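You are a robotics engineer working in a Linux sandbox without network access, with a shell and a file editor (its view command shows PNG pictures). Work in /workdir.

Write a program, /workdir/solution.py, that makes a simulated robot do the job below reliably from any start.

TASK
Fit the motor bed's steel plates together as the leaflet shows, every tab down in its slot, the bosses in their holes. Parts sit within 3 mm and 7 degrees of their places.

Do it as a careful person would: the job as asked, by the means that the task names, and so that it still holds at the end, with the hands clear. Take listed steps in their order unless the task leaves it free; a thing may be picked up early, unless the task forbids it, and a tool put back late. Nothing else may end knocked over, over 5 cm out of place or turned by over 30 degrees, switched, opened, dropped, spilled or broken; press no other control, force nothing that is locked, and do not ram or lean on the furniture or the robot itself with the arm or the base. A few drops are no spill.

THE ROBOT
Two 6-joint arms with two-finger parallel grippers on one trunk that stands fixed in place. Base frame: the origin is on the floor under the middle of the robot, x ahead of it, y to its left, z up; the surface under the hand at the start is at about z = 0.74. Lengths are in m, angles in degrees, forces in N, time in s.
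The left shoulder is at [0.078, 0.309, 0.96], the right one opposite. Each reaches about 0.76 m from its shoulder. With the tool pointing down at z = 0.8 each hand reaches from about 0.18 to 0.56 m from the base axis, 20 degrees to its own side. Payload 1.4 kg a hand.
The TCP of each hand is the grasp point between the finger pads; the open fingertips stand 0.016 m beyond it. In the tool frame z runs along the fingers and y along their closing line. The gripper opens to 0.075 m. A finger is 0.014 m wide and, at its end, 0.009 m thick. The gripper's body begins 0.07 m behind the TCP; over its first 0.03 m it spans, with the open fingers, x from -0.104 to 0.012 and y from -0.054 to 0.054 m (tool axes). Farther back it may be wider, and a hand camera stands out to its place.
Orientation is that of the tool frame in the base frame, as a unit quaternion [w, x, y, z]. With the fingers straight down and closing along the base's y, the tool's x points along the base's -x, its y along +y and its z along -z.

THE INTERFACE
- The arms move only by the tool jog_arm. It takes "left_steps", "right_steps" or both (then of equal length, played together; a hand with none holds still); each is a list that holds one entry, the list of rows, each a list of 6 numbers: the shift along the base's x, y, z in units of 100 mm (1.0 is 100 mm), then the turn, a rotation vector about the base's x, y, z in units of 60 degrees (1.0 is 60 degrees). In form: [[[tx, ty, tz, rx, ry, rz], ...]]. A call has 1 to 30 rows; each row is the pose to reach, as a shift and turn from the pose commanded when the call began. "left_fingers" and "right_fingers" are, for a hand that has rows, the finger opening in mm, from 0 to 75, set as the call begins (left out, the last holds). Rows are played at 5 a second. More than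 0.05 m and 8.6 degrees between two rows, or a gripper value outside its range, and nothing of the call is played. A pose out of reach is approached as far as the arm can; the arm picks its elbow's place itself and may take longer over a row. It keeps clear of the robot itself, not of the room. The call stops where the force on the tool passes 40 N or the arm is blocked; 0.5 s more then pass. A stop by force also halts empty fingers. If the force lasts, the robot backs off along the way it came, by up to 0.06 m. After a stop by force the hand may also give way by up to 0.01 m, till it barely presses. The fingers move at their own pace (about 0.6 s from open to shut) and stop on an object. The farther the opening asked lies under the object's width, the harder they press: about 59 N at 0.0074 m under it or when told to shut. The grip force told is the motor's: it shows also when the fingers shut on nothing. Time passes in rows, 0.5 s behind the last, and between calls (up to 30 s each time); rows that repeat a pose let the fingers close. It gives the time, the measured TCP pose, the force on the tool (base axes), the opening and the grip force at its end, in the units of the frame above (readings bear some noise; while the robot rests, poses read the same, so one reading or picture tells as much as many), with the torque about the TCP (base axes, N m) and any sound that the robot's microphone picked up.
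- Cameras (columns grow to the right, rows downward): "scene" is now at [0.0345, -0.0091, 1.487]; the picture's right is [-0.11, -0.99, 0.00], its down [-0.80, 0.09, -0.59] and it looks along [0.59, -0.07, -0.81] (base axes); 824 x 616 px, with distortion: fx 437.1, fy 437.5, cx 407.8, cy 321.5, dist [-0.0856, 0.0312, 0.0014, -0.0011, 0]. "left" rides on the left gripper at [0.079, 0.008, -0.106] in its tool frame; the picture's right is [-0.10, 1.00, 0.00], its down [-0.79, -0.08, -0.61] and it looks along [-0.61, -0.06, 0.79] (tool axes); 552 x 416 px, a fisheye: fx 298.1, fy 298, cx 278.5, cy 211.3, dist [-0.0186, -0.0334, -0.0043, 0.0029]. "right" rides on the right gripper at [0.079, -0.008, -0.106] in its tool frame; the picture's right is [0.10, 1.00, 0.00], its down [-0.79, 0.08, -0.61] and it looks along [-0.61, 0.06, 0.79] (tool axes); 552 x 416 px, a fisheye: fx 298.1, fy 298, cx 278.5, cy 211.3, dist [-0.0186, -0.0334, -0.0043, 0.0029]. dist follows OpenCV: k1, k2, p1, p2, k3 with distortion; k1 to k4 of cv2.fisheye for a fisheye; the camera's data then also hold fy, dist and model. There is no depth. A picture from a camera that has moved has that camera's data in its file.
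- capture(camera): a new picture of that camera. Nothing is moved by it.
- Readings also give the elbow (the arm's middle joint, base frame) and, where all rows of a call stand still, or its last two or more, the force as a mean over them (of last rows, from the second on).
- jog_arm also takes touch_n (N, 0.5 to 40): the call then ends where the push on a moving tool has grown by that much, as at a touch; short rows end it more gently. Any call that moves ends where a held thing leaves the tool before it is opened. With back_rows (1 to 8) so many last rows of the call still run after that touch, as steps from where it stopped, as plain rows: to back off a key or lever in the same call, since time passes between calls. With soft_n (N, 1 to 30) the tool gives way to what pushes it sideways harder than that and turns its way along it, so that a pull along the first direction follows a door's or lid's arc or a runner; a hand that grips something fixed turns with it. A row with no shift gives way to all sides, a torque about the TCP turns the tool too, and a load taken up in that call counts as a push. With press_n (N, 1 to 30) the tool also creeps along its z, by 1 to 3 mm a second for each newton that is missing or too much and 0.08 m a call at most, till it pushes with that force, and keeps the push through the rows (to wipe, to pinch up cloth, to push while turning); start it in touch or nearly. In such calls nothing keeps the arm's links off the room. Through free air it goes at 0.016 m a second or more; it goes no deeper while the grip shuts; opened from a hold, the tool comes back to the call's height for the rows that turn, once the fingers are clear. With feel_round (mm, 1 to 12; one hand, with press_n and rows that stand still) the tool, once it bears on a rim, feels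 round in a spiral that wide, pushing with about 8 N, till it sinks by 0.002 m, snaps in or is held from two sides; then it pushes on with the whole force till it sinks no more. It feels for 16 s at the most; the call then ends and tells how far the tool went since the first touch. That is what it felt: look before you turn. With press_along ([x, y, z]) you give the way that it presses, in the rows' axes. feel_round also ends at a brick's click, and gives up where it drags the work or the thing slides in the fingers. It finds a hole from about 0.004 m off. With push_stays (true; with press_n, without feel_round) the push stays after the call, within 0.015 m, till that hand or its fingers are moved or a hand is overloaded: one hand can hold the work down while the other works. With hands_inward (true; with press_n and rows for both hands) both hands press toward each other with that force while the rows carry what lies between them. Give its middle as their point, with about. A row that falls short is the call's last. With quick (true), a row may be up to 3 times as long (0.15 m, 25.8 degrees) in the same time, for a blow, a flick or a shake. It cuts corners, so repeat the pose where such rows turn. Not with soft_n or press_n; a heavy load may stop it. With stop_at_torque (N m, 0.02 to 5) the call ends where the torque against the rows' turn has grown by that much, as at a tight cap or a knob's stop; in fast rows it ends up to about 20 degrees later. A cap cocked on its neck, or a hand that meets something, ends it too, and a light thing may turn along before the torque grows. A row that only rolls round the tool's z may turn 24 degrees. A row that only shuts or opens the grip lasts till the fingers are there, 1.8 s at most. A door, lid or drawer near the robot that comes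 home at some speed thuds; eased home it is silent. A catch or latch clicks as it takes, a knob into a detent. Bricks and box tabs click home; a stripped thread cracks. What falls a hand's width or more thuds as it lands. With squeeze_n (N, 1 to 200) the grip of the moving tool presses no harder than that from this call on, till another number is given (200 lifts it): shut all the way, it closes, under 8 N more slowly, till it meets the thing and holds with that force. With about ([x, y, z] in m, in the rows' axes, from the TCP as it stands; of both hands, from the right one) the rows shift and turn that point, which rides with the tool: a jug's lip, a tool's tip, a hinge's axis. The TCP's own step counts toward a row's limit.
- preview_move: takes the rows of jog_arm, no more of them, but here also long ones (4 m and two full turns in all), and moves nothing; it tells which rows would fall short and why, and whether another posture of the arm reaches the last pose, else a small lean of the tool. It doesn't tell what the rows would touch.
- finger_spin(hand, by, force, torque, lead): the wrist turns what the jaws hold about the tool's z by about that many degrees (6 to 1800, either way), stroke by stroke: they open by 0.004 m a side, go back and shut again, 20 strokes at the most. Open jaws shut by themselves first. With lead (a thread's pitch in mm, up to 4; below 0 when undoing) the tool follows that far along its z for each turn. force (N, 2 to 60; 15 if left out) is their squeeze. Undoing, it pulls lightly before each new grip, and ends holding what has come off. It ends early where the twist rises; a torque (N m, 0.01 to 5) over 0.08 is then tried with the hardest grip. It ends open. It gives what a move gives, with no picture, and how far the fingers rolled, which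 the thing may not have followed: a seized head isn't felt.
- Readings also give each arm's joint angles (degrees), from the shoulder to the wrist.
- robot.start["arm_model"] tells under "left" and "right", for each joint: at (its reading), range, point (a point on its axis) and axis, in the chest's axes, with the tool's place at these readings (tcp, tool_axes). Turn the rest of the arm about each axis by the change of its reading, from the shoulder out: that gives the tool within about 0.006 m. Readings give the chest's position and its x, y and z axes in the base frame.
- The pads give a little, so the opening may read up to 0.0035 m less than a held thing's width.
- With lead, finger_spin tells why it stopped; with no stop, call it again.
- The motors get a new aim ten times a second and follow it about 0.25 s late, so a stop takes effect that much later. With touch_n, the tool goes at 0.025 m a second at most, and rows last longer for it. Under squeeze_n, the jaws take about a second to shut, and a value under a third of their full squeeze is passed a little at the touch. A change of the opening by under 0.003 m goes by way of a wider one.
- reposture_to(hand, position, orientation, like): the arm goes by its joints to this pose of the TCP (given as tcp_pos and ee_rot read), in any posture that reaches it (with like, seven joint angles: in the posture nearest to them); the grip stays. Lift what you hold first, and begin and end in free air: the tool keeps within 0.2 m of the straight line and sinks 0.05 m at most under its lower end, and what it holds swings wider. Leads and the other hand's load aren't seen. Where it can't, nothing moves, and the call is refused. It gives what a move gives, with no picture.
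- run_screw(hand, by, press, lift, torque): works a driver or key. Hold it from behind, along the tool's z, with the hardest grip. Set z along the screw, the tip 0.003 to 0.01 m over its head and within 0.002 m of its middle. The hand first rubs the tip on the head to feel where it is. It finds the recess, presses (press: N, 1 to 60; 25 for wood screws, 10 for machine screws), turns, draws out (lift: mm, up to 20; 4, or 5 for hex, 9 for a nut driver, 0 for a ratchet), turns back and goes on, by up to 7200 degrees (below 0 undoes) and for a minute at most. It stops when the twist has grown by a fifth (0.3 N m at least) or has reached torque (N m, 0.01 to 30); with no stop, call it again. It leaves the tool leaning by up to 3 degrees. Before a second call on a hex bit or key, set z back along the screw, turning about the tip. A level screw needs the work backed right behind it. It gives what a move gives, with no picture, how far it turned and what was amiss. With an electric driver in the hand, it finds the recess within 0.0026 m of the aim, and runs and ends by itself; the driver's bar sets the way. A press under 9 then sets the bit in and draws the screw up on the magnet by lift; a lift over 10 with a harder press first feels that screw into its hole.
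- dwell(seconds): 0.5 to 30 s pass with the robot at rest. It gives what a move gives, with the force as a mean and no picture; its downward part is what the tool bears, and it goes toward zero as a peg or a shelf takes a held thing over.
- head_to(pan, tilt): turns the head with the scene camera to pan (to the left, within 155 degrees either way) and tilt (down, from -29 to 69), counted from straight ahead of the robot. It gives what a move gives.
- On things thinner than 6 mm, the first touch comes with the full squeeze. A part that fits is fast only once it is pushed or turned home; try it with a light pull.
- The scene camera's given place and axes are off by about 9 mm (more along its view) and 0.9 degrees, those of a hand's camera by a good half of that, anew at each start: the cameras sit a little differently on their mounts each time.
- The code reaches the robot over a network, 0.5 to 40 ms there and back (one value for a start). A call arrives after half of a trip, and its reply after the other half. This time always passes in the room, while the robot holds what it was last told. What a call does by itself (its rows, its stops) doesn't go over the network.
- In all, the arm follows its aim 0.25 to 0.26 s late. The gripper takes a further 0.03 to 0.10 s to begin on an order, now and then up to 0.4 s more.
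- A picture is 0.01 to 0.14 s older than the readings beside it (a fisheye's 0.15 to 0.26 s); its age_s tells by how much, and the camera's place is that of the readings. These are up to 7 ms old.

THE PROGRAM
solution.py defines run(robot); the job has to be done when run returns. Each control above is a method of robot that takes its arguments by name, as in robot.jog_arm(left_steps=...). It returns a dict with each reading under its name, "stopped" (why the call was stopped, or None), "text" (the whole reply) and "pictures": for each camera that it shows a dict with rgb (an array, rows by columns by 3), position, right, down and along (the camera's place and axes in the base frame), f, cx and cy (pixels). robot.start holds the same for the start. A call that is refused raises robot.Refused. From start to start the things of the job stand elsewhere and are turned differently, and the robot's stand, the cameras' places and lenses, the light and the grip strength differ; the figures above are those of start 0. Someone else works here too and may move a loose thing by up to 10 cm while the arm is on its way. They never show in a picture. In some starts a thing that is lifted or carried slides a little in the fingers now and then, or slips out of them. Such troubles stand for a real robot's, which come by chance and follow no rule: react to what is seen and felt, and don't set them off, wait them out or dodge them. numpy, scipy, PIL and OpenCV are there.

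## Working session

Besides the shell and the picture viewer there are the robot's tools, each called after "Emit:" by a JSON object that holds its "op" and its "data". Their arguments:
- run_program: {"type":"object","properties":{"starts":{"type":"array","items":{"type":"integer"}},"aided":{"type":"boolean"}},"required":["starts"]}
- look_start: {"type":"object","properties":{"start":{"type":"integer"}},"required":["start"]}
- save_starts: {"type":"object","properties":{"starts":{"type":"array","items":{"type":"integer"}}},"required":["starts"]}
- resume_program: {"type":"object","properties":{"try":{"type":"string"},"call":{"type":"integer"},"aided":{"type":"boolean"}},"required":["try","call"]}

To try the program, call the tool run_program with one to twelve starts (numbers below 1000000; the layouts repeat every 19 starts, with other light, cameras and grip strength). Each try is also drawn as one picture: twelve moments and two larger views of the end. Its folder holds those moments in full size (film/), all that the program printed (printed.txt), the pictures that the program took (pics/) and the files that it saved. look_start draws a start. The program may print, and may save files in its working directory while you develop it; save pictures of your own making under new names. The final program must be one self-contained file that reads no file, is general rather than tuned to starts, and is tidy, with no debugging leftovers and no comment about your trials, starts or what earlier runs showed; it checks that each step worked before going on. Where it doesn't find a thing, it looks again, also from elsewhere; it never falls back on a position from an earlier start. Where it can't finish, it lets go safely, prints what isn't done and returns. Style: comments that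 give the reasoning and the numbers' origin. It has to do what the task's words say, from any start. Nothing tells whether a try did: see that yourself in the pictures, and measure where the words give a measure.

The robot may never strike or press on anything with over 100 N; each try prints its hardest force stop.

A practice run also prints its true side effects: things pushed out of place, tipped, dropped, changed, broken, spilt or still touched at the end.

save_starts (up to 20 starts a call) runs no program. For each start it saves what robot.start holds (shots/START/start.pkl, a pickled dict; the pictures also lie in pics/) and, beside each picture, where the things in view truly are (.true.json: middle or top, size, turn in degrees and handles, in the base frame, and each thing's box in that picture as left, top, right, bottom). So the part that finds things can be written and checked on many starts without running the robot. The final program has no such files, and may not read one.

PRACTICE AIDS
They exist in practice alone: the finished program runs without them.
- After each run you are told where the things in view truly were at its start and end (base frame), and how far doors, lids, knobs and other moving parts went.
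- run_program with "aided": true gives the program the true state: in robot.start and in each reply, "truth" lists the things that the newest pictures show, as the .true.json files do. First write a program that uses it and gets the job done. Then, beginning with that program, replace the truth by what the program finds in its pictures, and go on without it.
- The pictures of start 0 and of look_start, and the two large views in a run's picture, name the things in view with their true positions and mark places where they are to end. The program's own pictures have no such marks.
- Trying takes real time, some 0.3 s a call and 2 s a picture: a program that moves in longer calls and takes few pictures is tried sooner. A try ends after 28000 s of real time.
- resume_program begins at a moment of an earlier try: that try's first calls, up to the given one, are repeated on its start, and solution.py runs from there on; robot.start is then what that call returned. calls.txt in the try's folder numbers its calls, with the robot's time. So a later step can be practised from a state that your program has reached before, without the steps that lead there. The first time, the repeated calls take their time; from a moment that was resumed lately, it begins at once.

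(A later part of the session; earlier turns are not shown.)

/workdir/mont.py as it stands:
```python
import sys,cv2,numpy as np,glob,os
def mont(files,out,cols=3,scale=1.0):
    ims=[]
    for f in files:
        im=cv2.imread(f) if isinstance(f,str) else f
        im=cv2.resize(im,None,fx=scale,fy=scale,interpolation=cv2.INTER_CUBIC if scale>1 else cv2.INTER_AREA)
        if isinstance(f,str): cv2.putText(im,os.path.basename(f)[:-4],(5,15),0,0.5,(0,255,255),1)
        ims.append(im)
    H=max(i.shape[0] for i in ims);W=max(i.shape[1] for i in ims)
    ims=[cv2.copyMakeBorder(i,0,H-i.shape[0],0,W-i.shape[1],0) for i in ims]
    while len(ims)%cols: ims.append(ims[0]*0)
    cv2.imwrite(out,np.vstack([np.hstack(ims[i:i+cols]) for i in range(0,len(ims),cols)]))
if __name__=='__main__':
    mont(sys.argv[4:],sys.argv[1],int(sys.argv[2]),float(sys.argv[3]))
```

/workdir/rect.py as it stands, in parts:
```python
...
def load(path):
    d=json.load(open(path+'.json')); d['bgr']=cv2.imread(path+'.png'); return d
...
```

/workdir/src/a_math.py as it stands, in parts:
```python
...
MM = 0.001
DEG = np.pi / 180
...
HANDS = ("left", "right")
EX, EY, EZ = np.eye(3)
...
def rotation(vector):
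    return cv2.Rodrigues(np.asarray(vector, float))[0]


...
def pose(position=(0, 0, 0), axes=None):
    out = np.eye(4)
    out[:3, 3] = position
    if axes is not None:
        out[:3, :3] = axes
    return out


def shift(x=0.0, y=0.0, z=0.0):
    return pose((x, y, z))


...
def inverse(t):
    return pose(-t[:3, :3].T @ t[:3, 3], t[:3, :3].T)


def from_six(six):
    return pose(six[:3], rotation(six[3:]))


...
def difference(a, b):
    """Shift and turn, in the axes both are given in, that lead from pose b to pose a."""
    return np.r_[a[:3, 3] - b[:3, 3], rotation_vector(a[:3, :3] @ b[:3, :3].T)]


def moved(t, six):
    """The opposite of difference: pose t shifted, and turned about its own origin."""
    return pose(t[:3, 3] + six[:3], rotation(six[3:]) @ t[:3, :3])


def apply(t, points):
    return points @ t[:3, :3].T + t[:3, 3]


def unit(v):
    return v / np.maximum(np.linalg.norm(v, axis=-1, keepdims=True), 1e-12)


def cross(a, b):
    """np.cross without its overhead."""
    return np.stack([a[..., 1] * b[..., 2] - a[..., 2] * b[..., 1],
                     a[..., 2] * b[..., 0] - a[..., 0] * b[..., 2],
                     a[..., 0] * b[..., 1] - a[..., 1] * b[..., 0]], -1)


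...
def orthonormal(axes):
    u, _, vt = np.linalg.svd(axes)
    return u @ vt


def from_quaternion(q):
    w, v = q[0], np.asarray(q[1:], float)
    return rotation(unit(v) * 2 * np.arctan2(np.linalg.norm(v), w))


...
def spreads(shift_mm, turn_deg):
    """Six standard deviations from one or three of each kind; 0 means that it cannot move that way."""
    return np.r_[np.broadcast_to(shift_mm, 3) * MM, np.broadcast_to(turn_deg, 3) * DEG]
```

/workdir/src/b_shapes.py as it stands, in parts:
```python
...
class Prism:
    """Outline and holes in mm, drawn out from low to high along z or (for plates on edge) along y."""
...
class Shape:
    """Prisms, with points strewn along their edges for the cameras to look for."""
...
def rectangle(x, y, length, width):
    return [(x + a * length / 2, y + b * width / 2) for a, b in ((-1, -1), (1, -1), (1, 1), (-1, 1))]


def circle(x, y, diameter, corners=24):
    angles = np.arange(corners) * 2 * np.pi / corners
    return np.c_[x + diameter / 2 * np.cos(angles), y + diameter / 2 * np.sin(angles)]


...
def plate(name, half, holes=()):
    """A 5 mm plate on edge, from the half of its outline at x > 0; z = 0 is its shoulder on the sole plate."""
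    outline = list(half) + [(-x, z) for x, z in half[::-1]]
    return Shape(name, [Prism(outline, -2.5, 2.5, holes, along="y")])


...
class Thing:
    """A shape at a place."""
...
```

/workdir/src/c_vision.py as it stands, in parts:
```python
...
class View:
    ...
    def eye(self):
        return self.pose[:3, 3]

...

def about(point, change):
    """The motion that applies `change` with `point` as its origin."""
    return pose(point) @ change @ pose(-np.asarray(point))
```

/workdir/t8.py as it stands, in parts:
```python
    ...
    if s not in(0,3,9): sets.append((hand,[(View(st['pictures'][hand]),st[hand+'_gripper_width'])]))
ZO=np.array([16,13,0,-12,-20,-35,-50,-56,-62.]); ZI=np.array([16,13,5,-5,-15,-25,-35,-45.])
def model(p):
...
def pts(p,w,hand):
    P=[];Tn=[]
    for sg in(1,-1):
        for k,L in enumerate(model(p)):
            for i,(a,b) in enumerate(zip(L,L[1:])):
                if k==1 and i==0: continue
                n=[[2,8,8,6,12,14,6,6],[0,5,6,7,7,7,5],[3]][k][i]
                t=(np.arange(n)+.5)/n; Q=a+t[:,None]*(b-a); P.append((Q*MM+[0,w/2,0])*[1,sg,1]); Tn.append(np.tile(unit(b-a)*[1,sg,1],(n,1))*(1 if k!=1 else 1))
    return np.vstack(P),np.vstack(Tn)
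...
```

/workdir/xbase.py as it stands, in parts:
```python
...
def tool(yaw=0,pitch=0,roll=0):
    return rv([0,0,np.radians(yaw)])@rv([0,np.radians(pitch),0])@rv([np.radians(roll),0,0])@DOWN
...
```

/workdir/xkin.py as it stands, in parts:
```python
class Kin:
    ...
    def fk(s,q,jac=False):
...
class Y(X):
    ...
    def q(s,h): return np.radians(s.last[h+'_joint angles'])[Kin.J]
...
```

View /workdir/v/a.png

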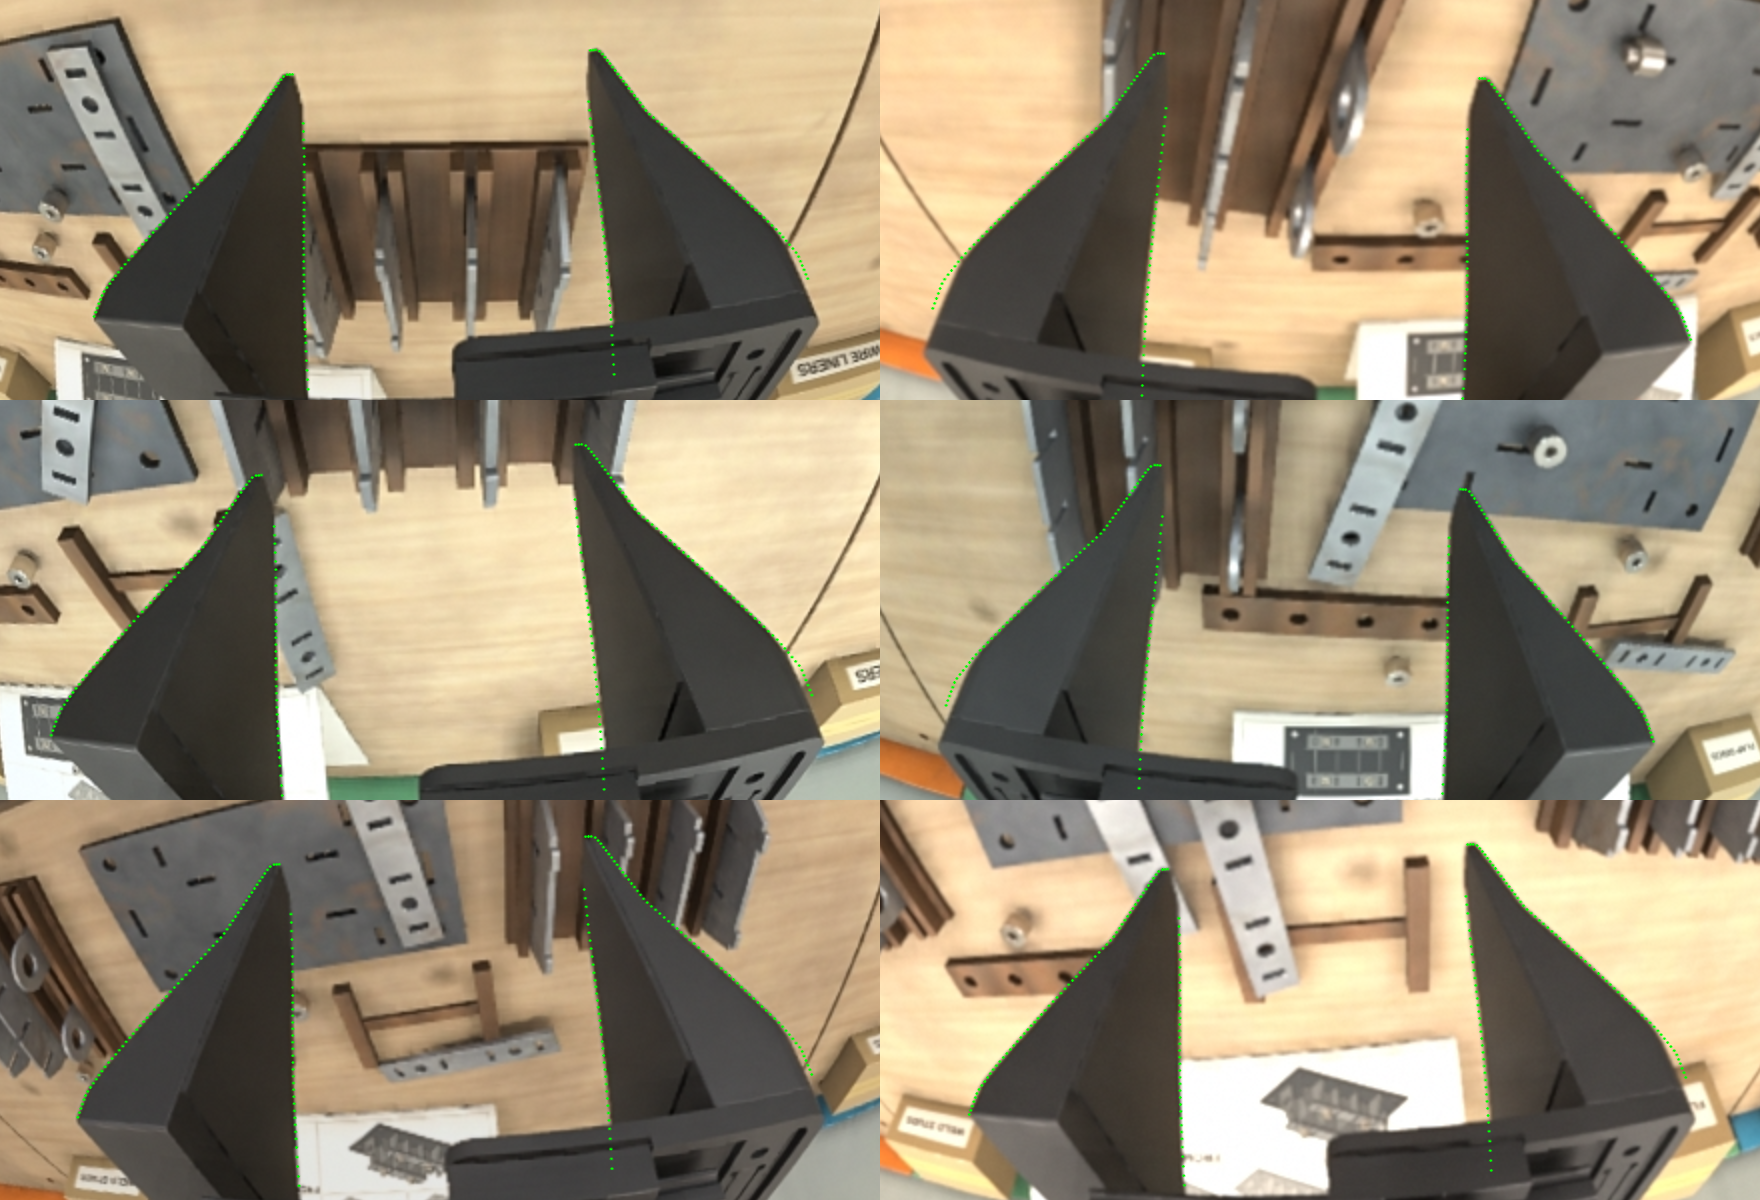

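```bash
cd /workdir; sed -i 's/ZO=np.array(\[16,13,0,-12,-20,-35,-50,-56,-62.\]); ZI=np.array(\[16,13,5,-5,-15,-25,-35,-45.\])/ZO=np.array([16,14,7,0,-7,-12,-20,-32,-45.]); ZI=np.array([16,14,10,5,-2,-10,-18,-26.])/; s/\[\[2,8,8,6,12,14,6,6\],\[0,5,6,7,7,7,5\],\[3\]\]/[[2,5,5,5,4,7,10,10],[0,4,4,5,6,6,6],[3]]/; s/^p=np.array.*/p=np.array([6,1,2.7,3.3,4.5,5.6,6.8,7.7,11,15.8,21,-2,-6,-9,-14,-19,-24,-29,-35,0.])/' t8.py; python3 t8.py | tail -8
python3 - <<'E'
exec(open('/workdir/dev.py').read())
from scipy.spatial.transform import Rotation as Rot
exec(open('xbase.py').read());exec(open('xkin.py').read())
np.set_printoptions(precision=4,suppress=True,linewidth=200)
for s in (0,5):
  st=pickle.load(open(f'shots/{s}/start.pkl','rb'))
  if s==0: print(st['arm_model']['left']); print(st.keys())
  for h in HANDS:
    k=Kin(st['arm_model'][h],np.array([0,0,.96])); q=np.radians([0,0,90,90,90,0]); 
    R=np.eye(3);p=np.zeros(3);o=[]
    for j in range(6):
        o.append(np.r_[R@k.P[j]+p,R@k.A[j]])
        r=cv2.Rodrigues(k.A[j]*(q[j]-k.q0[j]))[0]; p=p+R@(k.P[j]-r@k.P[j]);R=R@r
    if s==0 or h=='left': print(np.array(o),k.fk(q))
E
```

```text
 0.87 0.77 0.88 0.9  0.92 0.79 0.94 0.87 0.9  0.92 0.92 0.73 0.99 0.76 0.75 0.81 0.83]
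[[[6.0, 2.5, 16.0], [6.0, 3.1, 14.0], [6.0, 4.4, 7.0], [5.9, 5.6, -0.0], [5.9, 6.8, -7.0], [5.9, 8.0, -12.0], [5.9, 11.4, -20.0], [5.9, 16.3, -32.0], [5.9, 21.8, -45.0]], [[-2.0, -0.0, 16.0], [-6.9, -0.0, 14.0], [-10.4, -0.0, 10.0], [-15.2, -0.0, 5.0], [-20.3, -0.0, -2.0], [-25.2, -0.0, -10.0], [-30.3, -0.0, -18.0], [-35.5, -0.0, -26.0]], [[6.0, 0.3, 16.0], [6.0, 2.2, 16.0]]]
[[ 2.11  0.52 -3.91  0.38  0.74  0.05]
 [-0.34 -1.77  4.9  -0.45  0.06  0.2 ]
 [-2.47  4.85  4.16 -0.26  0.17  0.46]
 [ 1.12  1.78 -2.75 -0.38  0.15 -0.15]
 [ 0.78 -1.11  5.49  0.05 -0.42  0.16]
 [-1.69  2.    2.82 -0.47 -0.11 -0.18]] [ 0.    0.64  0.33 -0.1   0.01 -0.01] [3.93 2.87 3.89 0.27 0.27 0.17] [ 9.9   6.42 11.11  0.82  0.74  0.46]
{'at': [-25.78, 5.83, 0.0, 104.65, 69.83, 90.63, -25.76], 'range': [[-148.0, 173.0], [-88.0, 118.0], [0.0, 0.0], [2.0, 175.0], [-88.0, 88.0], [2.0, 178.0], [-118.0, 118.0]], 'point': [[0.06, 0.3, -0.0409], [0.078, 0.3087, 0.0], [0.078, 0.3087, 0.0], [0.1022, 0.3203, 0.2626], [0.3277, 0.4293, 0.2331], [0.3629, 0.4463, 0.1589], [0.327, 0.4294, 0.1238]], 'axis': [[0.0, 0.0, -1.0], [-0.4349, 0.9005, 0.0], [0.0, 0.0, 0.0], [-0.4349, 0.9005, 0.0], [-0.4349, 0.9005, 0.0], [0.9005, 0.4349, -0.0053], [0.0096, -0.0077, 0.9999]], 'slides': [False, False, False, False, False, False, False], 'tcp': [0.2818, 0.4304, -0.0067], 'tool_axes': [[-1.0, -0.0004, 0.0096], [-0.0003, 1.0, 0.0077], [-0.0096, 0.0077, -0.9999]]}
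dict_keys(['stopped', 'text', 'time', 'left_tcp_pos', 'left_ee_rot', 'left_ft_force', 'left_moment', 'left_gripper_width', 'left_grip_force', 'left_joint angles', 'left_elbow', 'right_tcp_pos', 'right_ee_rot', 'right_ft_force', 'right_moment', 'right_gripper_width', 'right_grip_force', 'right_joint angles', 'right_elbow', 'chest position', 'chest axes', 'head pan, tilt', 'pictures', 'arm_model'])
[[ 0.06    0.3     0.9191  0.      0.     -1.    ]
 [ 0.08    0.3     0.96    0.      1.      0.    ]
 [ 0.08    0.2999  1.224   0.      1.     -0.    ]
 [ 0.325   0.3     1.284   0.      1.     -0.    ]
 [ 0.3645  0.3     1.21    1.     -0.      0.0001]
 [ 0.325   0.3     1.1747 -0.0001 -0.0001  1.    ]] (array([0.281 , 0.3   , 1.0437]), array([[-1.    , -0.    ,  0.0001],
       [-0.    ,  1.    ,  0.0001],
       [-0.0001,  0.0001, -1.    ]]))
[[ 0.06   -0.3     0.9191  0.      0.      1.    ]
 [ 0.08   -0.2999  0.96    0.0001  1.      0.    ]
 [ 0.08   -0.3     1.224   0.0001  1.     -0.    ]
 [ 0.325  -0.3     1.284   0.0001  1.     -0.    ]
 [ 0.3645 -0.3     1.21   -1.      0.0001  0.0001]
 [ 0.325  -0.3     1.1747 -0.     -0.     -1.    ]] (array([ 0.281 , -0.3   ,  1.0437]), array([[-1.    ,  0.0002, -0.    ],
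       [ 0.0002,  1.    , -0.    ],
       [ 0.    , -0.    , -1.    ]]))
[[ 0.06    0.3     0.9191  0.      0.     -1.    ]
 [ 0.08    0.3     0.96   -0.      1.      0.    ]
 [ 0.08    0.2999  1.224  -0.      1.      0.    ]
 [ 0.3249  0.3     1.284  -0.      1.      0.    ]
 [ 0.3645  0.3     1.21    1.      0.      0.0001]
 [ 0.325   0.3     1.1747 -0.0001  0.      1.    ]] (array([0.281 , 0.3   , 1.0437]), array([[-1.    , -0.0001,  0.0001],
       [-0.0001,  1.    , -0.    ],
       [-0.0001, -0.    , -1.    ]]))
```

```bash
cd /workdir; cat > src/d_arm_model.py <<'E'


# --------------------------------------------------------------------------------------
# The arm as a chain of six joints, and the hand as a set of shapes.
# --------------------------------------------------------------------------------------

# From robot.start["arm_model"], at the posture with the upper arm upright and the fingers straight down.
# The angles here count from that posture, about these axes for both arms.
JOINT_AXES = np.array([EZ, EY, EY, EY, EX, EZ])
LINKS = np.array([(0.02, 0, 0), (0, 0, 0.264), (0.245, 0, 0.06), (0, 0, -0.074), (0, 0, 0), (-0.044, 0, -0.1663)])
SHOULDER = {"left": np.array([0.06, 0.3, 0.96]), "right": np.array([0.06, -0.3, 0.96])}
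DOWN = np.diag([-1.0, 1.0, -1.0])
FOREARM_SLANT = np.arctan2(LINKS[2, 0], LINKS[2, 2])
LOWEST = np.array([-140, -88, -FOREARM_SLANT / DEG, -178, -88, -118]) * DEG
HIGHEST = np.array([140, 118, 85, -2, 88, 118]) * DEG


def forward(hand, angles):
    """The tool's pose, the joints' places, and the Jacobian (shift and turn in the room's axes)."""
    axes, at, places, spins = np.eye(3), SHOULDER[hand], [], []
    for axis, link, angle in zip(JOINT_AXES, LINKS, angles):
        places.append(at)
        spins.append(axes @ axis)
        axes = axes @ rotation(axis * angle)
        at = at + axes @ link
    places, spins = np.array(places), np.array(spins)
    return pose(at, axes @ DOWN), places, np.vstack([cross(spins, at - places).T, spins.T])


def backward(hand, tool):
    """Joint angles for a pose of the tool, elbow up; out of reach, the elbow comes out overstretched."""
    axes = tool[:3, :3] @ DOWN
    wrist = tool[:3, 3] - axes @ LINKS[5] - SHOULDER[hand]
    swing = np.arctan2(wrist[1], wrist[0])
    m = rotation(-swing * EZ) @ axes
    pitch = np.arctan2(m[0, 2], m[2, 2])
    out = np.hypot(wrist[0], wrist[1]) - LINKS[0, 0] - LINKS[3, 2] * np.sin(pitch)
    up = wrist[2] - LINKS[3, 2] * np.cos(pitch)
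    upper, fore = LINKS[1, 2], np.linalg.norm(LINKS[2])
    bend = np.arccos(np.clip((out ** 2 + up ** 2 - upper ** 2 - fore ** 2) / (2 * upper * fore), -1, 1))
    lift = np.arctan2(out, up) - np.arctan2(fore * np.sin(bend), upper + fore * np.cos(bend))
    elbow = bend - FOREARM_SLANT
    return np.array([swing, lift, elbow, pitch - lift - elbow,
                     -np.arcsin(np.clip(m[1, 2], -1, 1)), np.arctan2(m[1, 0], m[1, 1])])


def leeway(angles):
    """Degrees to the nearest joint limit. The last 12 degrees of the elbow add only 3 mm of reach and are left out."""
    return (np.minimum(angles - LOWEST - 12 * DEG * np.eye(6)[2], HIGHEST - angles)).min() / DEG


def tool_axes(yaw, pitch=0.0, roll=0.0):
    """Fingers down, camera on the near side of `yaw`; a negative pitch points the fingers away from the camera."""
    return rotation(EZ * yaw * DEG) @ rotation(EY * pitch * DEG) @ rotation(EX * roll * DEG) @ DOWN
E
cat > t9.py <<'E'
exec(open('dev.py').read())
def canon(h,q):
    s=1 if h=='left' else -1
    return np.array([-s*q[0],q[1],q[2]-np.pi/2,q[3]-np.pi/2,s*(q[4]-np.pi/2),s*q[5]])
for s in (0,3,9):
  out,T,am=pickle.load(open(f'runs/009_start{s}/out.pkl','rb'))
  for hand in HANDS:
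    X=[];Y=[];D=[];L=[]
    for tag,h,r,pic,qc in out:
        if h!=hand: continue
        P=pose(r[h+'_tcp_pos'],from_quaternion(r[h+'_ee_rot'])); a=backward(h,P); aj=canon(h,np.radians(r[h+'_joint angles'])[[0,1,3,4,5,6]])
        J=forward(h,a)[2]; tau=J.T@np.r_[r[h+'_ft_force'],r[h+'_moment']]
        X.append(aj-canon(h,qc));Y.append(tau);D.append(a-aj);L.append(tag)
    X,Y,D,L=map(np.array,(X,Y,D,L))
    print(s,hand,'ik-joint',D.mean(0)/DEG,D.std(0)/DEG)
    f=L=='free'
    print('  kp',np.array([np.polyfit(X[f,j],Y[f,j],1) for j in range(6)]).T.ravel(),'corr',np.array([np.corrcoef(X[f,j],Y[f,j])[0,1] for j in range(6)]))
    print('  lag mean',X[f].mean(0)/DEG,'abs',np.abs(X[f]-X[f].mean(0)).mean(0)/DEG)
    if hand=='right':
        g=np.array([t.startswith('rep') for t in L]); print('  load lag',X[g].mean(0)/DEG,X[g].std(0)/DEG,'tau',Y[g].mean(0),'J z',J[2])
E
python3 t9.py
```

```text
0 left ik-joint [-0.    0.01 -0.02  0.02  0.01  0.  ] [0.03 0.07 0.12 0.1  0.05 0.04]
  kp [ 11.58 -29.25  55.24 -12.33   4.3    5.18   0.05   0.17  -0.1    0.13  -0.01   0.03] corr [ 0.2  -0.68  0.62 -0.44  0.3   0.27]
  lag mean [-0.03 -0.18  0.42 -0.55  0.01 -0.07] abs [0.22 0.72 0.54 1.   0.36 0.34]
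0 right ik-joint [ 0.01 -0.01  0.02 -0.02 -0.02 -0.01] [0.04 0.05 0.08 0.08 0.06 0.05]
  kp [ 33.28 -13.84  59.24 -57.33  -3.06   8.36  -0.08   0.07   0.03   0.15  -0.02   0.04] corr [ 0.64 -0.58  0.77 -0.75 -0.2   0.58]
  lag mean [ 0.01 -0.09  0.15 -0.02  0.05 -0.1 ] abs [0.27 0.72 0.56 0.42 0.38 0.41]
  load lag [-0.04  0.74  0.03  0.61 -0.25 -0.15] [0.08 0.13 0.12 0.1  0.01 0.07] tau [ 0.01  1.28  0.62 -0.12  0.    0.02] J z [ 0.   -0.4  -0.24 -0.01  0.   -0.  ]
3 left ik-joint [ 0.   -0.01  0.03 -0.03 -0.01  0.02] [0.04 0.07 0.1  0.09 0.06 0.05]
  kp [ 25.32 -17.73  64.14 -32.16   0.14   0.66  -0.11   0.07  -0.11   0.06  -0.02   0.  ] corr [ 0.39 -0.57  0.74 -0.37  0.01  0.05]
  lag mean [ 0.    0.04  0.1   0.06 -0.05 -0.11] abs [0.23 0.64 0.53 0.38 0.37 0.36]
3 right ik-joint [-0.   -0.   -0.01  0.01 -0.   -0.01] [0.04 0.05 0.07 0.06 0.05 0.05]
  kp [  5.23 -28.5   85.59 -72.69  -0.22   7.14  -0.02   0.16   0.03   0.09  -0.01   0.03] corr [ 0.13 -0.92  0.91 -0.76 -0.02  0.57]
  lag mean [ 0.   -0.01  0.09 -0.03 -0.01 -0.02] abs [0.25 0.73 0.55 0.37 0.46 0.48]
  load lag [ 0.08  0.58  0.15  0.52 -0.39 -0.4 ] [0.05 0.09 0.16 0.13 0.04 0.08] tau [-0.02  1.07  0.59 -0.06 -0.01 -0.01] J z [ 0.   -0.37 -0.24 -0.01 -0.   -0.  ]
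9 left ik-joint [-0.01  0.03 -0.03  0.01 -0.    0.01] [0.04 0.05 0.12 0.09 0.04 0.05]
  kp [ 38.42 -22.46  72.   -56.42  -4.66   3.83   0.07  -0.01  -0.31  -0.02   0.01   0.03] corr [ 0.5  -0.72  0.88 -0.63 -0.25  0.3 ]
  lag mean [ 0.03 -0.21  0.29 -0.09 -0.03 -0.09] abs [0.3  0.76 0.6  0.41 0.36 0.39]
9 right ik-joint [-0.   -0.   -0.01 -0.    0.    0.  ] [0.04 0.06 0.08 0.08 0.05 0.05]
  kp [-17.26 -29.06  76.46 -77.93   6.92  10.2    0.02   0.13   0.1    0.18  -0.01   0.03] corr [-0.28 -0.81  0.83 -0.82  0.62  0.62]
  lag mean [ 0.01  0.12 -0.07  0.1   0.05 -0.04] abs [0.19 0.77 0.61 0.46 0.47 0.38]
  load lag [ 0.06  0.89 -0.17  0.56 -0.23 -0.32] [0.04 0.15 0.13 0.1  0.04 0.06] tau [-0.04  1.3   0.54 -0.2  -0.01  0.02] J z [ 0.   -0.43 -0.25 -0.01  0.   -0.  ]
```

```bash
cd /workdir; python3 - <<'E'
import pickle,glob,re
seen=set()
for f in glob.glob('runs/00[3-8]*/log.pkl'):
    for name,kw,r in pickle.load(open(f,'rb')):
        t=r['text']; head='\n'.join(l for l in t.split('\n') if not re.match(r'(left_|right_|time|chest|head pan)',l))
        key=(name,re.sub(r'[-\d.]+','#',head)[:200],re.sub(r'[-\d.]+','#',str(r.get('stopped'))))
        if key not in seen: seen.add(key); print(name,[k for k in kw if 'steps' not in k],'|',r.get('stopped'),'|',head[:500].replace('\n',' // '))
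E
head -5 runs/007_start0/calls.txt; cat mont.py
```

```text
jog_arm [] | None | right joints allow a turn about the tool's z of: [100.0, -140.0]
capture ['camera'] | None | taken
jog_arm [] | None | right hand out of reach, approached as far as the arm can: row 3 (row 3: joint 4 at its end (1 is at the shoulder); short by 0.001 m and 6.0 degrees) // right joints allow a turn about the tool's z of: [80.0, 0.0]
jog_arm [] | None | left joints allow a turn about the tool's z of: [120.0, -120.0]
jog_arm [] | None | left hand out of reach, approached as far as the arm can: row 10 (row 10: joint 4 at its end (1 is at the shoulder); short by 0.006 m and 7.0 degrees) // left joints allow a turn about the tool's z of: [100.0, -10.0]
head_to ['pan', 'tilt'] | None | 
preview_move [] | None | left hand would fall short: row 1 (row 1: joint 4 at its end (1 is at the shoulder); short by 0.255 m and 0.0 degrees; no clear posture reaches the last pose from here)
jog_arm ['right_fingers'] | None | right joints allow a turn about the tool's z of: [150.0, -80.0] // heard: thud
jog_arm [] | stopped in row 8 (left hand): the held thing left the tool; the commanded pose is now the measured one | left joints allow a turn about the tool's z of: [130.0, -110.0] // stopped in row 8 (left hand): the held thing left the tool; the commanded pose is now the measured one
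reposture_to ['hand', 'position', 'orientation', 'like'] | None | 
jog_arm ['touch_n'] | stopped in row 2 (right hand): the force on the tool changed by as much as was asked; the commanded pose now lies on the row's line, as far along as the tool got | right joints allow a turn about the tool's z of: [80.0, -150.0] // stopped in row 2 (right hand): the force on the tool changed by as much as was asked; the commanded pose now lies on the row's line, as far along as the tool got
1 3.6 s jog_arm
2 6.0 s jog_arm
3 6.0 s capture
4 8.0 s jog_arm
5 8.0 s capture
import sys,cv2,numpy as np,glob,os
def mont(files,out,cols=3,scale=1.0):
    ims=[]
    for f in files:
        im=cv2.imread(f) if isinstance(f,str) else f
        im=cv2.resize(im,None,fx=scale,fy=scale,interpolation=cv2.INTER_CUBIC if scale>1 else cv2.INTER_AREA)
        if isinstance(f,str): cv2.putText(im,os.path.basename(f)[:-4],(5,15),0,0.5,(0,255,255),1)
        ims.append(im)
    H=max(i.shape[0] for i in ims);W=max(i.shape[1] for i in ims)
    ims=[cv2.copyMakeBorder(i,0,H-i.shape[0],0,W-i.shape[1],0) for i in ims]
    while len(ims)%cols: ims.append(ims[0]*0)
    cv2.imwrite(out,np.vstack([np.hstack(ims[i:i+cols]) for i in range(0,len(ims),cols)]))
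if __name__=='__main__':
    mont(sys.argv[4:],sys.argv[1],int(sys.argv[2]),float(sys.argv[3]))
```

```bash
cd /workdir; cat >> src/d_arm_model.py <<'E'


# Where the hand cameras are meant to sit in the tool's frame (from the task; the right is the left mirrored).
MOUNT = {hand: pose((0.0795, side * 0.0077, -0.1066), orthonormal(np.array(
    [[-side * 0.098, -0.787, -0.609], [0.995, -side * 0.077, -side * 0.060], [0, -0.612, 0.791]])))
    for hand, side in zip(HANDS, (1, -1))}

# A finger from the side, in three slices with their thickness: the task's sizes, filled in from pictures.
FINGER_SLICES = [([(7, 16), (-7, 16), (-10.5, 10), (-15, 5), (-20, -2), (-26, -12), (7, -12)], 9),
                 ([(7, -12), (-26, -12), (-41, -35), (7, -35)], 17),
                 ([(7, -35), (-41, -35), (-52, -47), (-72, -57), (-100, -63), (-100, -70), (7, -70)], 25)]
FINGERS = {side: Shape("finger", [Prism(outline, *sorted((0, -side * thick)), along="y")
                                  for outline, thick in FINGER_SLICES], 2 * MM) for side in (1, -1)}
PALM = Shape("gripper", [Prism(rectangle(-46, 0, 116, 108), -100, -70),
                         Prism(circle(-44, 0, 64, 8), -200, -100)], 4 * MM)
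CAMERA = Shape("hand camera", [Prism(rectangle(86, 0, 36, 44), -134, -98),
                               Prism(rectangle(26, 0, 84, 26), -122, -104)], 4 * MM)
LIMBS = {joint: Shape("arm", [Prism(rectangle(0, 0, 70, 80), -35, np.linalg.norm(LINKS[joint]) / MM + 35)], 8 * MM)
         for joint in (1, 2, 3)}

# The finger's edges that stand out against the bench in the hand's own camera (x, y from the pad, z in mm).
FINGER_LINES = [[(6, 0.3, 16), (6, 2.3, 16)],
                [(6, 2.5, 16), (6, 3.1, 14), (6, 5.6, 0), (6, 8, -12), (6, 11.4, -20), (6, 21.8, -45)],
                [(-6.9, 0, 14), (-15.2, 0, 5), (-20.3, 0, -2), (-35.5, 0, -26)]]


def hand_things(tool, opening):
    fingers = [Thing(FINGERS[side], tool @ shift(y=side * opening / 2)) for side in (1, -1)]
    return fingers + [Thing(PALM, tool), Thing(CAMERA, tool)]


def limb_things(places):
    across = unit(cross(EZ, places[1] - places[0]))
    along = {joint: unit(places[joint + 1] - places[joint]) for joint in LIMBS}
    return [Thing(LIMBS[joint], pose(places[joint], np.c_[cross(across, z), across, z])) for joint, z in along.items()]


class Calibration:
    """How the true tool pose follows from the joints' readings, learnt from pictures of the sole plate.

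    Unknown are the shoulder's pose (6), and for each joint its zero, its give under gravity and its backlash,
    and a last small correction at the tool (6).
    """
    USUAL = np.r_[np.zeros(18), np.array([-0.19, -0.04, -0.03, -0.04, -0.09, -0.05]) * -DEG * 0, np.zeros(6)]
    SPREAD = np.r_[spreads(12, 0.6), np.full(6, 2.5 * DEG), np.full(6, 0.004), np.full(6, 0.1 * DEG), spreads(1.2, 0.3)]
    SCATTER = spreads(0.5, 0.1)   # what no such model explains

    def __init__(self, hand):
        self.hand, self.values, self.samples = hand, self.USUAL.copy(), []
        self.covariance = np.diag(self.SPREAD ** 2)

    def _chain(self, angles, side, load):
        tool, places, slopes = forward(self.hand, angles)
        # About a kilogram each sits at the elbow, at the wrist and in the hand.
        masses = [(2, 1.0, places[2]), (3, 1.0, places[3]), (6, 1.0, apply(tool, np.array([-0.035, 0, -0.08]))),
                  (6, load, tool[:3, 3])]
        torque = sum(-9.81 * mass * cross(slopes[3:].T, at - places)[:, 2] * (np.arange(6) < joints)
                     for joints, mass, at in masses)
        v = self.values
        tool, places, slopes = forward(self.hand, angles + v[6:12] + v[12:18] * torque + v[18:24] * side)
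        base = about(SHOULDER[self.hand], from_six(v[:6]))
        return base @ tool @ from_six(v[24:]), apply(base, places), slopes, torque

    def tool(self, angles, side, load):
        return self._chain(angles, side, load)[:2]

    def camera(self, angles, side, load, mount):
        """The camera's pose, and how it changes with each unknown."""
        tool, _, joints, torque = self._chain(angles, side, load)
        camera = tool @ mount

        def about_point(point, axes):
            return np.block([[axes, cross(axes.T, camera[:3, 3] - point).T], [np.zeros((3, 3)), axes]])
        joints = about_point(tool[:3, 3], np.eye(3)) @ joints
        return camera, np.hstack([about_point(SHOULDER[self.hand], np.eye(3)), joints, joints * torque, joints * side,
                                  about_point(tool[:3, 3], tool[:3, :3])])

    def learn(self, state, seen, covariance):
        """`state` is what camera() takes, `seen` where the picture put the camera."""
        self.samples.append((state, seen, np.linalg.inv(covariance + np.diag(self.SCATTER ** 2))))
        used = self.samples[:12] + self.samples[12:][-40:]
        for _ in range(3 if len(used) < 12 else 1):
            matrix = np.diag(self.SPREAD ** -2.0)
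            pull = matrix @ (self.USUAL - self.values)
            for state, seen, weight in used:
                camera, slopes = self.camera(*state)
                miss = difference(seen, camera)
                weight = weight / (1 + (miss @ weight @ miss / 30) * (len(used) > 5))   # a bad picture counts less
                matrix += slopes.T @ weight @ slopes
                pull += slopes.T @ weight @ miss
            self.covariance = np.linalg.inv(matrix)
            self.values = self.values + self.covariance @ pull
E
python3 - <<'E'
import re
s=open('/workdir/src/c_vision.py').read()
i=s.index('def about(point'); ab=s[i:]; open('/workdir/src/c_vision.py','w').write(s[:i].rstrip()+'\n')
a=open('/workdir/src/a_math.py').read()
a=a.replace('def apply(t, points)',ab.rstrip()+'\n\n\ndef apply(t, points)'); open('/workdir/src/a_math.py','w').write(a)
E
cat > t9.py <<'E'
exec(open('dev.py').read())
def canon(h,q):
    s=1 if h=='left' else -1
    return np.array([-s*q[0],q[1],q[2]-np.pi/2,q[3]-np.pi/2,s*(q[4]-np.pi/2),s*q[5]])
res=pickle.load(open('v/calib.pkl','rb'))
mm=np.array([[ 2.11,0.52,-3.91,0.38,0.74,0.05],[-0.34,-1.77,4.9,-0.45,0.06,0.2],[-2.47,4.85,4.16,-0.26,0.17,0.46],[1.12,1.78,-2.75,-0.38,0.15,-0.15],[0.78,-1.11,5.49,0.05,-0.42,0.16],[-1.69,2.,2.82,-0.47,-0.11,-0.18]])/np.r_[[1000]*3,[1/DEG]*3]
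sc=np.r_[[1000]*3,[1/DEG]*3]; i=0
for s in ('0','3','9'):
  for hand in HANDS:
    C=Calibration(hand); mount=moved(MOUNT[hand],mm[i]); i+=1; E=[]
    for tag,h,r,told,true,sup,cnt,cov,qc in res[s][0]:
        if h!=hand: continue
        a=backward(h,told@inverse(MOUNT[h])); side=np.tanh((canon(h,qc)-a)/0.003); st=(a,side,0.42*(tag=='load'),mount)
        E.append(difference(true,C.camera(*st)[0])*sc)
        R=np.kron(np.eye(2),true[:3,:3]); C.learn(st,true,R@cov@R.T)
    E=np.array(E); print(s,hand,'pred err mm',np.linalg.norm(E[:12,:3],axis=1).round(1),np.sqrt((E[8:]**2).mean(0)))
    v=C.values; print('    base',v[:6]*sc,'zero',v[6:12]/DEG,'flex',v[12:18]*1000,'back',v[18:24]/DEG,'tool',v[24:]*sc)
E
python3 t9.py
```

```text
0 left pred err mm [20.5  2.5  3.4  1.4  0.3  1.1  0.7  2.   0.7  4.2  0.7  1.1] [1.09 0.94 0.46 0.12 0.17 0.07]
    base [19.57  4.72 -1.71  0.11 -0.62  0.02] zero [ 0.21  0.84 -0.85  5.39 -0.58  0.97] flex [0.   0.07 1.98 5.99 0.45 0.15] back [-0.17 -0.04 -0.   -0.07 -0.09 -0.04] tool [ 0.54  0.22 -0.54 -0.04 -0.18 -0.03]
0 right pred err mm [1.3 2.5 2.1 1.3 2.  0.9 0.8 1.  2.4 0.8 0.6 0.7] [0.51 0.6  0.52 0.08 0.11 0.07]
    base [ 1.4  -3.49  1.62 -0.38 -0.55 -0.03] zero [-0.14  0.3   0.41 -0.31  1.28 -2.27] flex [0.   0.3  0.65 6.43 6.14 0.79] back [-0.19 -0.01 -0.01 -0.03 -0.05 -0.05] tool [ 0.51  0.06 -1.97 -0.02 -0.17  0.01]
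3 left pred err mm [8.4 2.9 1.9 3.  0.7 1.9 1.4 0.5 1.4 0.3 0.9 1.5] [0.48 0.63 0.61 0.12 0.12 0.08]
    base [ 7.74  1.62 -1.39  0.22 -0.84  0.  ] zero [-0.12 -0.11 -0.35  1.32  0.31  0.62] flex [0.   0.92 2.8  7.25 1.96 0.33] back [-0.2  -0.07 -0.03 -0.06 -0.09 -0.06] tool [ 0.63 -0.14 -1.89  0.01 -0.06  0.01]
3 right pred err mm [3.8 0.8 1.2 1.5 0.7 0.9 1.7 1.  0.7 2.4 1.  0.6] [0.52 0.6  0.51 0.07 0.11 0.08]
    base [-0.61 -1.63  2.61 -0.47 -0.75 -0.01] zero [-0.07  0.64  0.6  -0.86  0.34 -2.14] flex [ 0.    0.12 -0.    7.8   5.2   0.74] back [-0.15 -0.04 -0.02 -0.02 -0.04 -0.03] tool [ 0.41 -0.09 -1.74  0.   -0.12  0.01]
9 left pred err mm [3.1 2.8 0.7 2.4 0.5 0.8 1.2 1.8 0.2 0.8 0.3 1.1] [0.51 0.3  0.35 0.09 0.14 0.09]
    base [-3.46  1.25  0.23  0.32 -0.84  0.01] zero [ 0.16  0.68 -0.9  -0.57 -0.38 -0.69] flex [0.   0.2  2.12 3.19 3.23 0.76] back [-0.2  -0.03 -0.01 -0.04 -0.07 -0.05] tool [ 0.36  0.13 -1.54 -0.   -0.21  0.01]
9 right pred err mm [4.  0.7 2.6 1.7 2.9 0.9 2.  1.2 0.5 0.8 0.4 0.5] [0.47 0.35 0.42 0.11 0.1  0.08]
    base [ 8.65 -1.09 -1.25 -0.37 -1.12 -0.  ] zero [ 0.23  0.39  0.71  1.57 -0.44 -0.92] flex [ 0.    0.72 -0.75  5.44  6.62  0.63] back [-0.21 -0.03 -0.01 -0.02 -0.08 -0.04] tool [ 1.18  0.32 -1.72 -0.01 -0.22 -0.02]
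```

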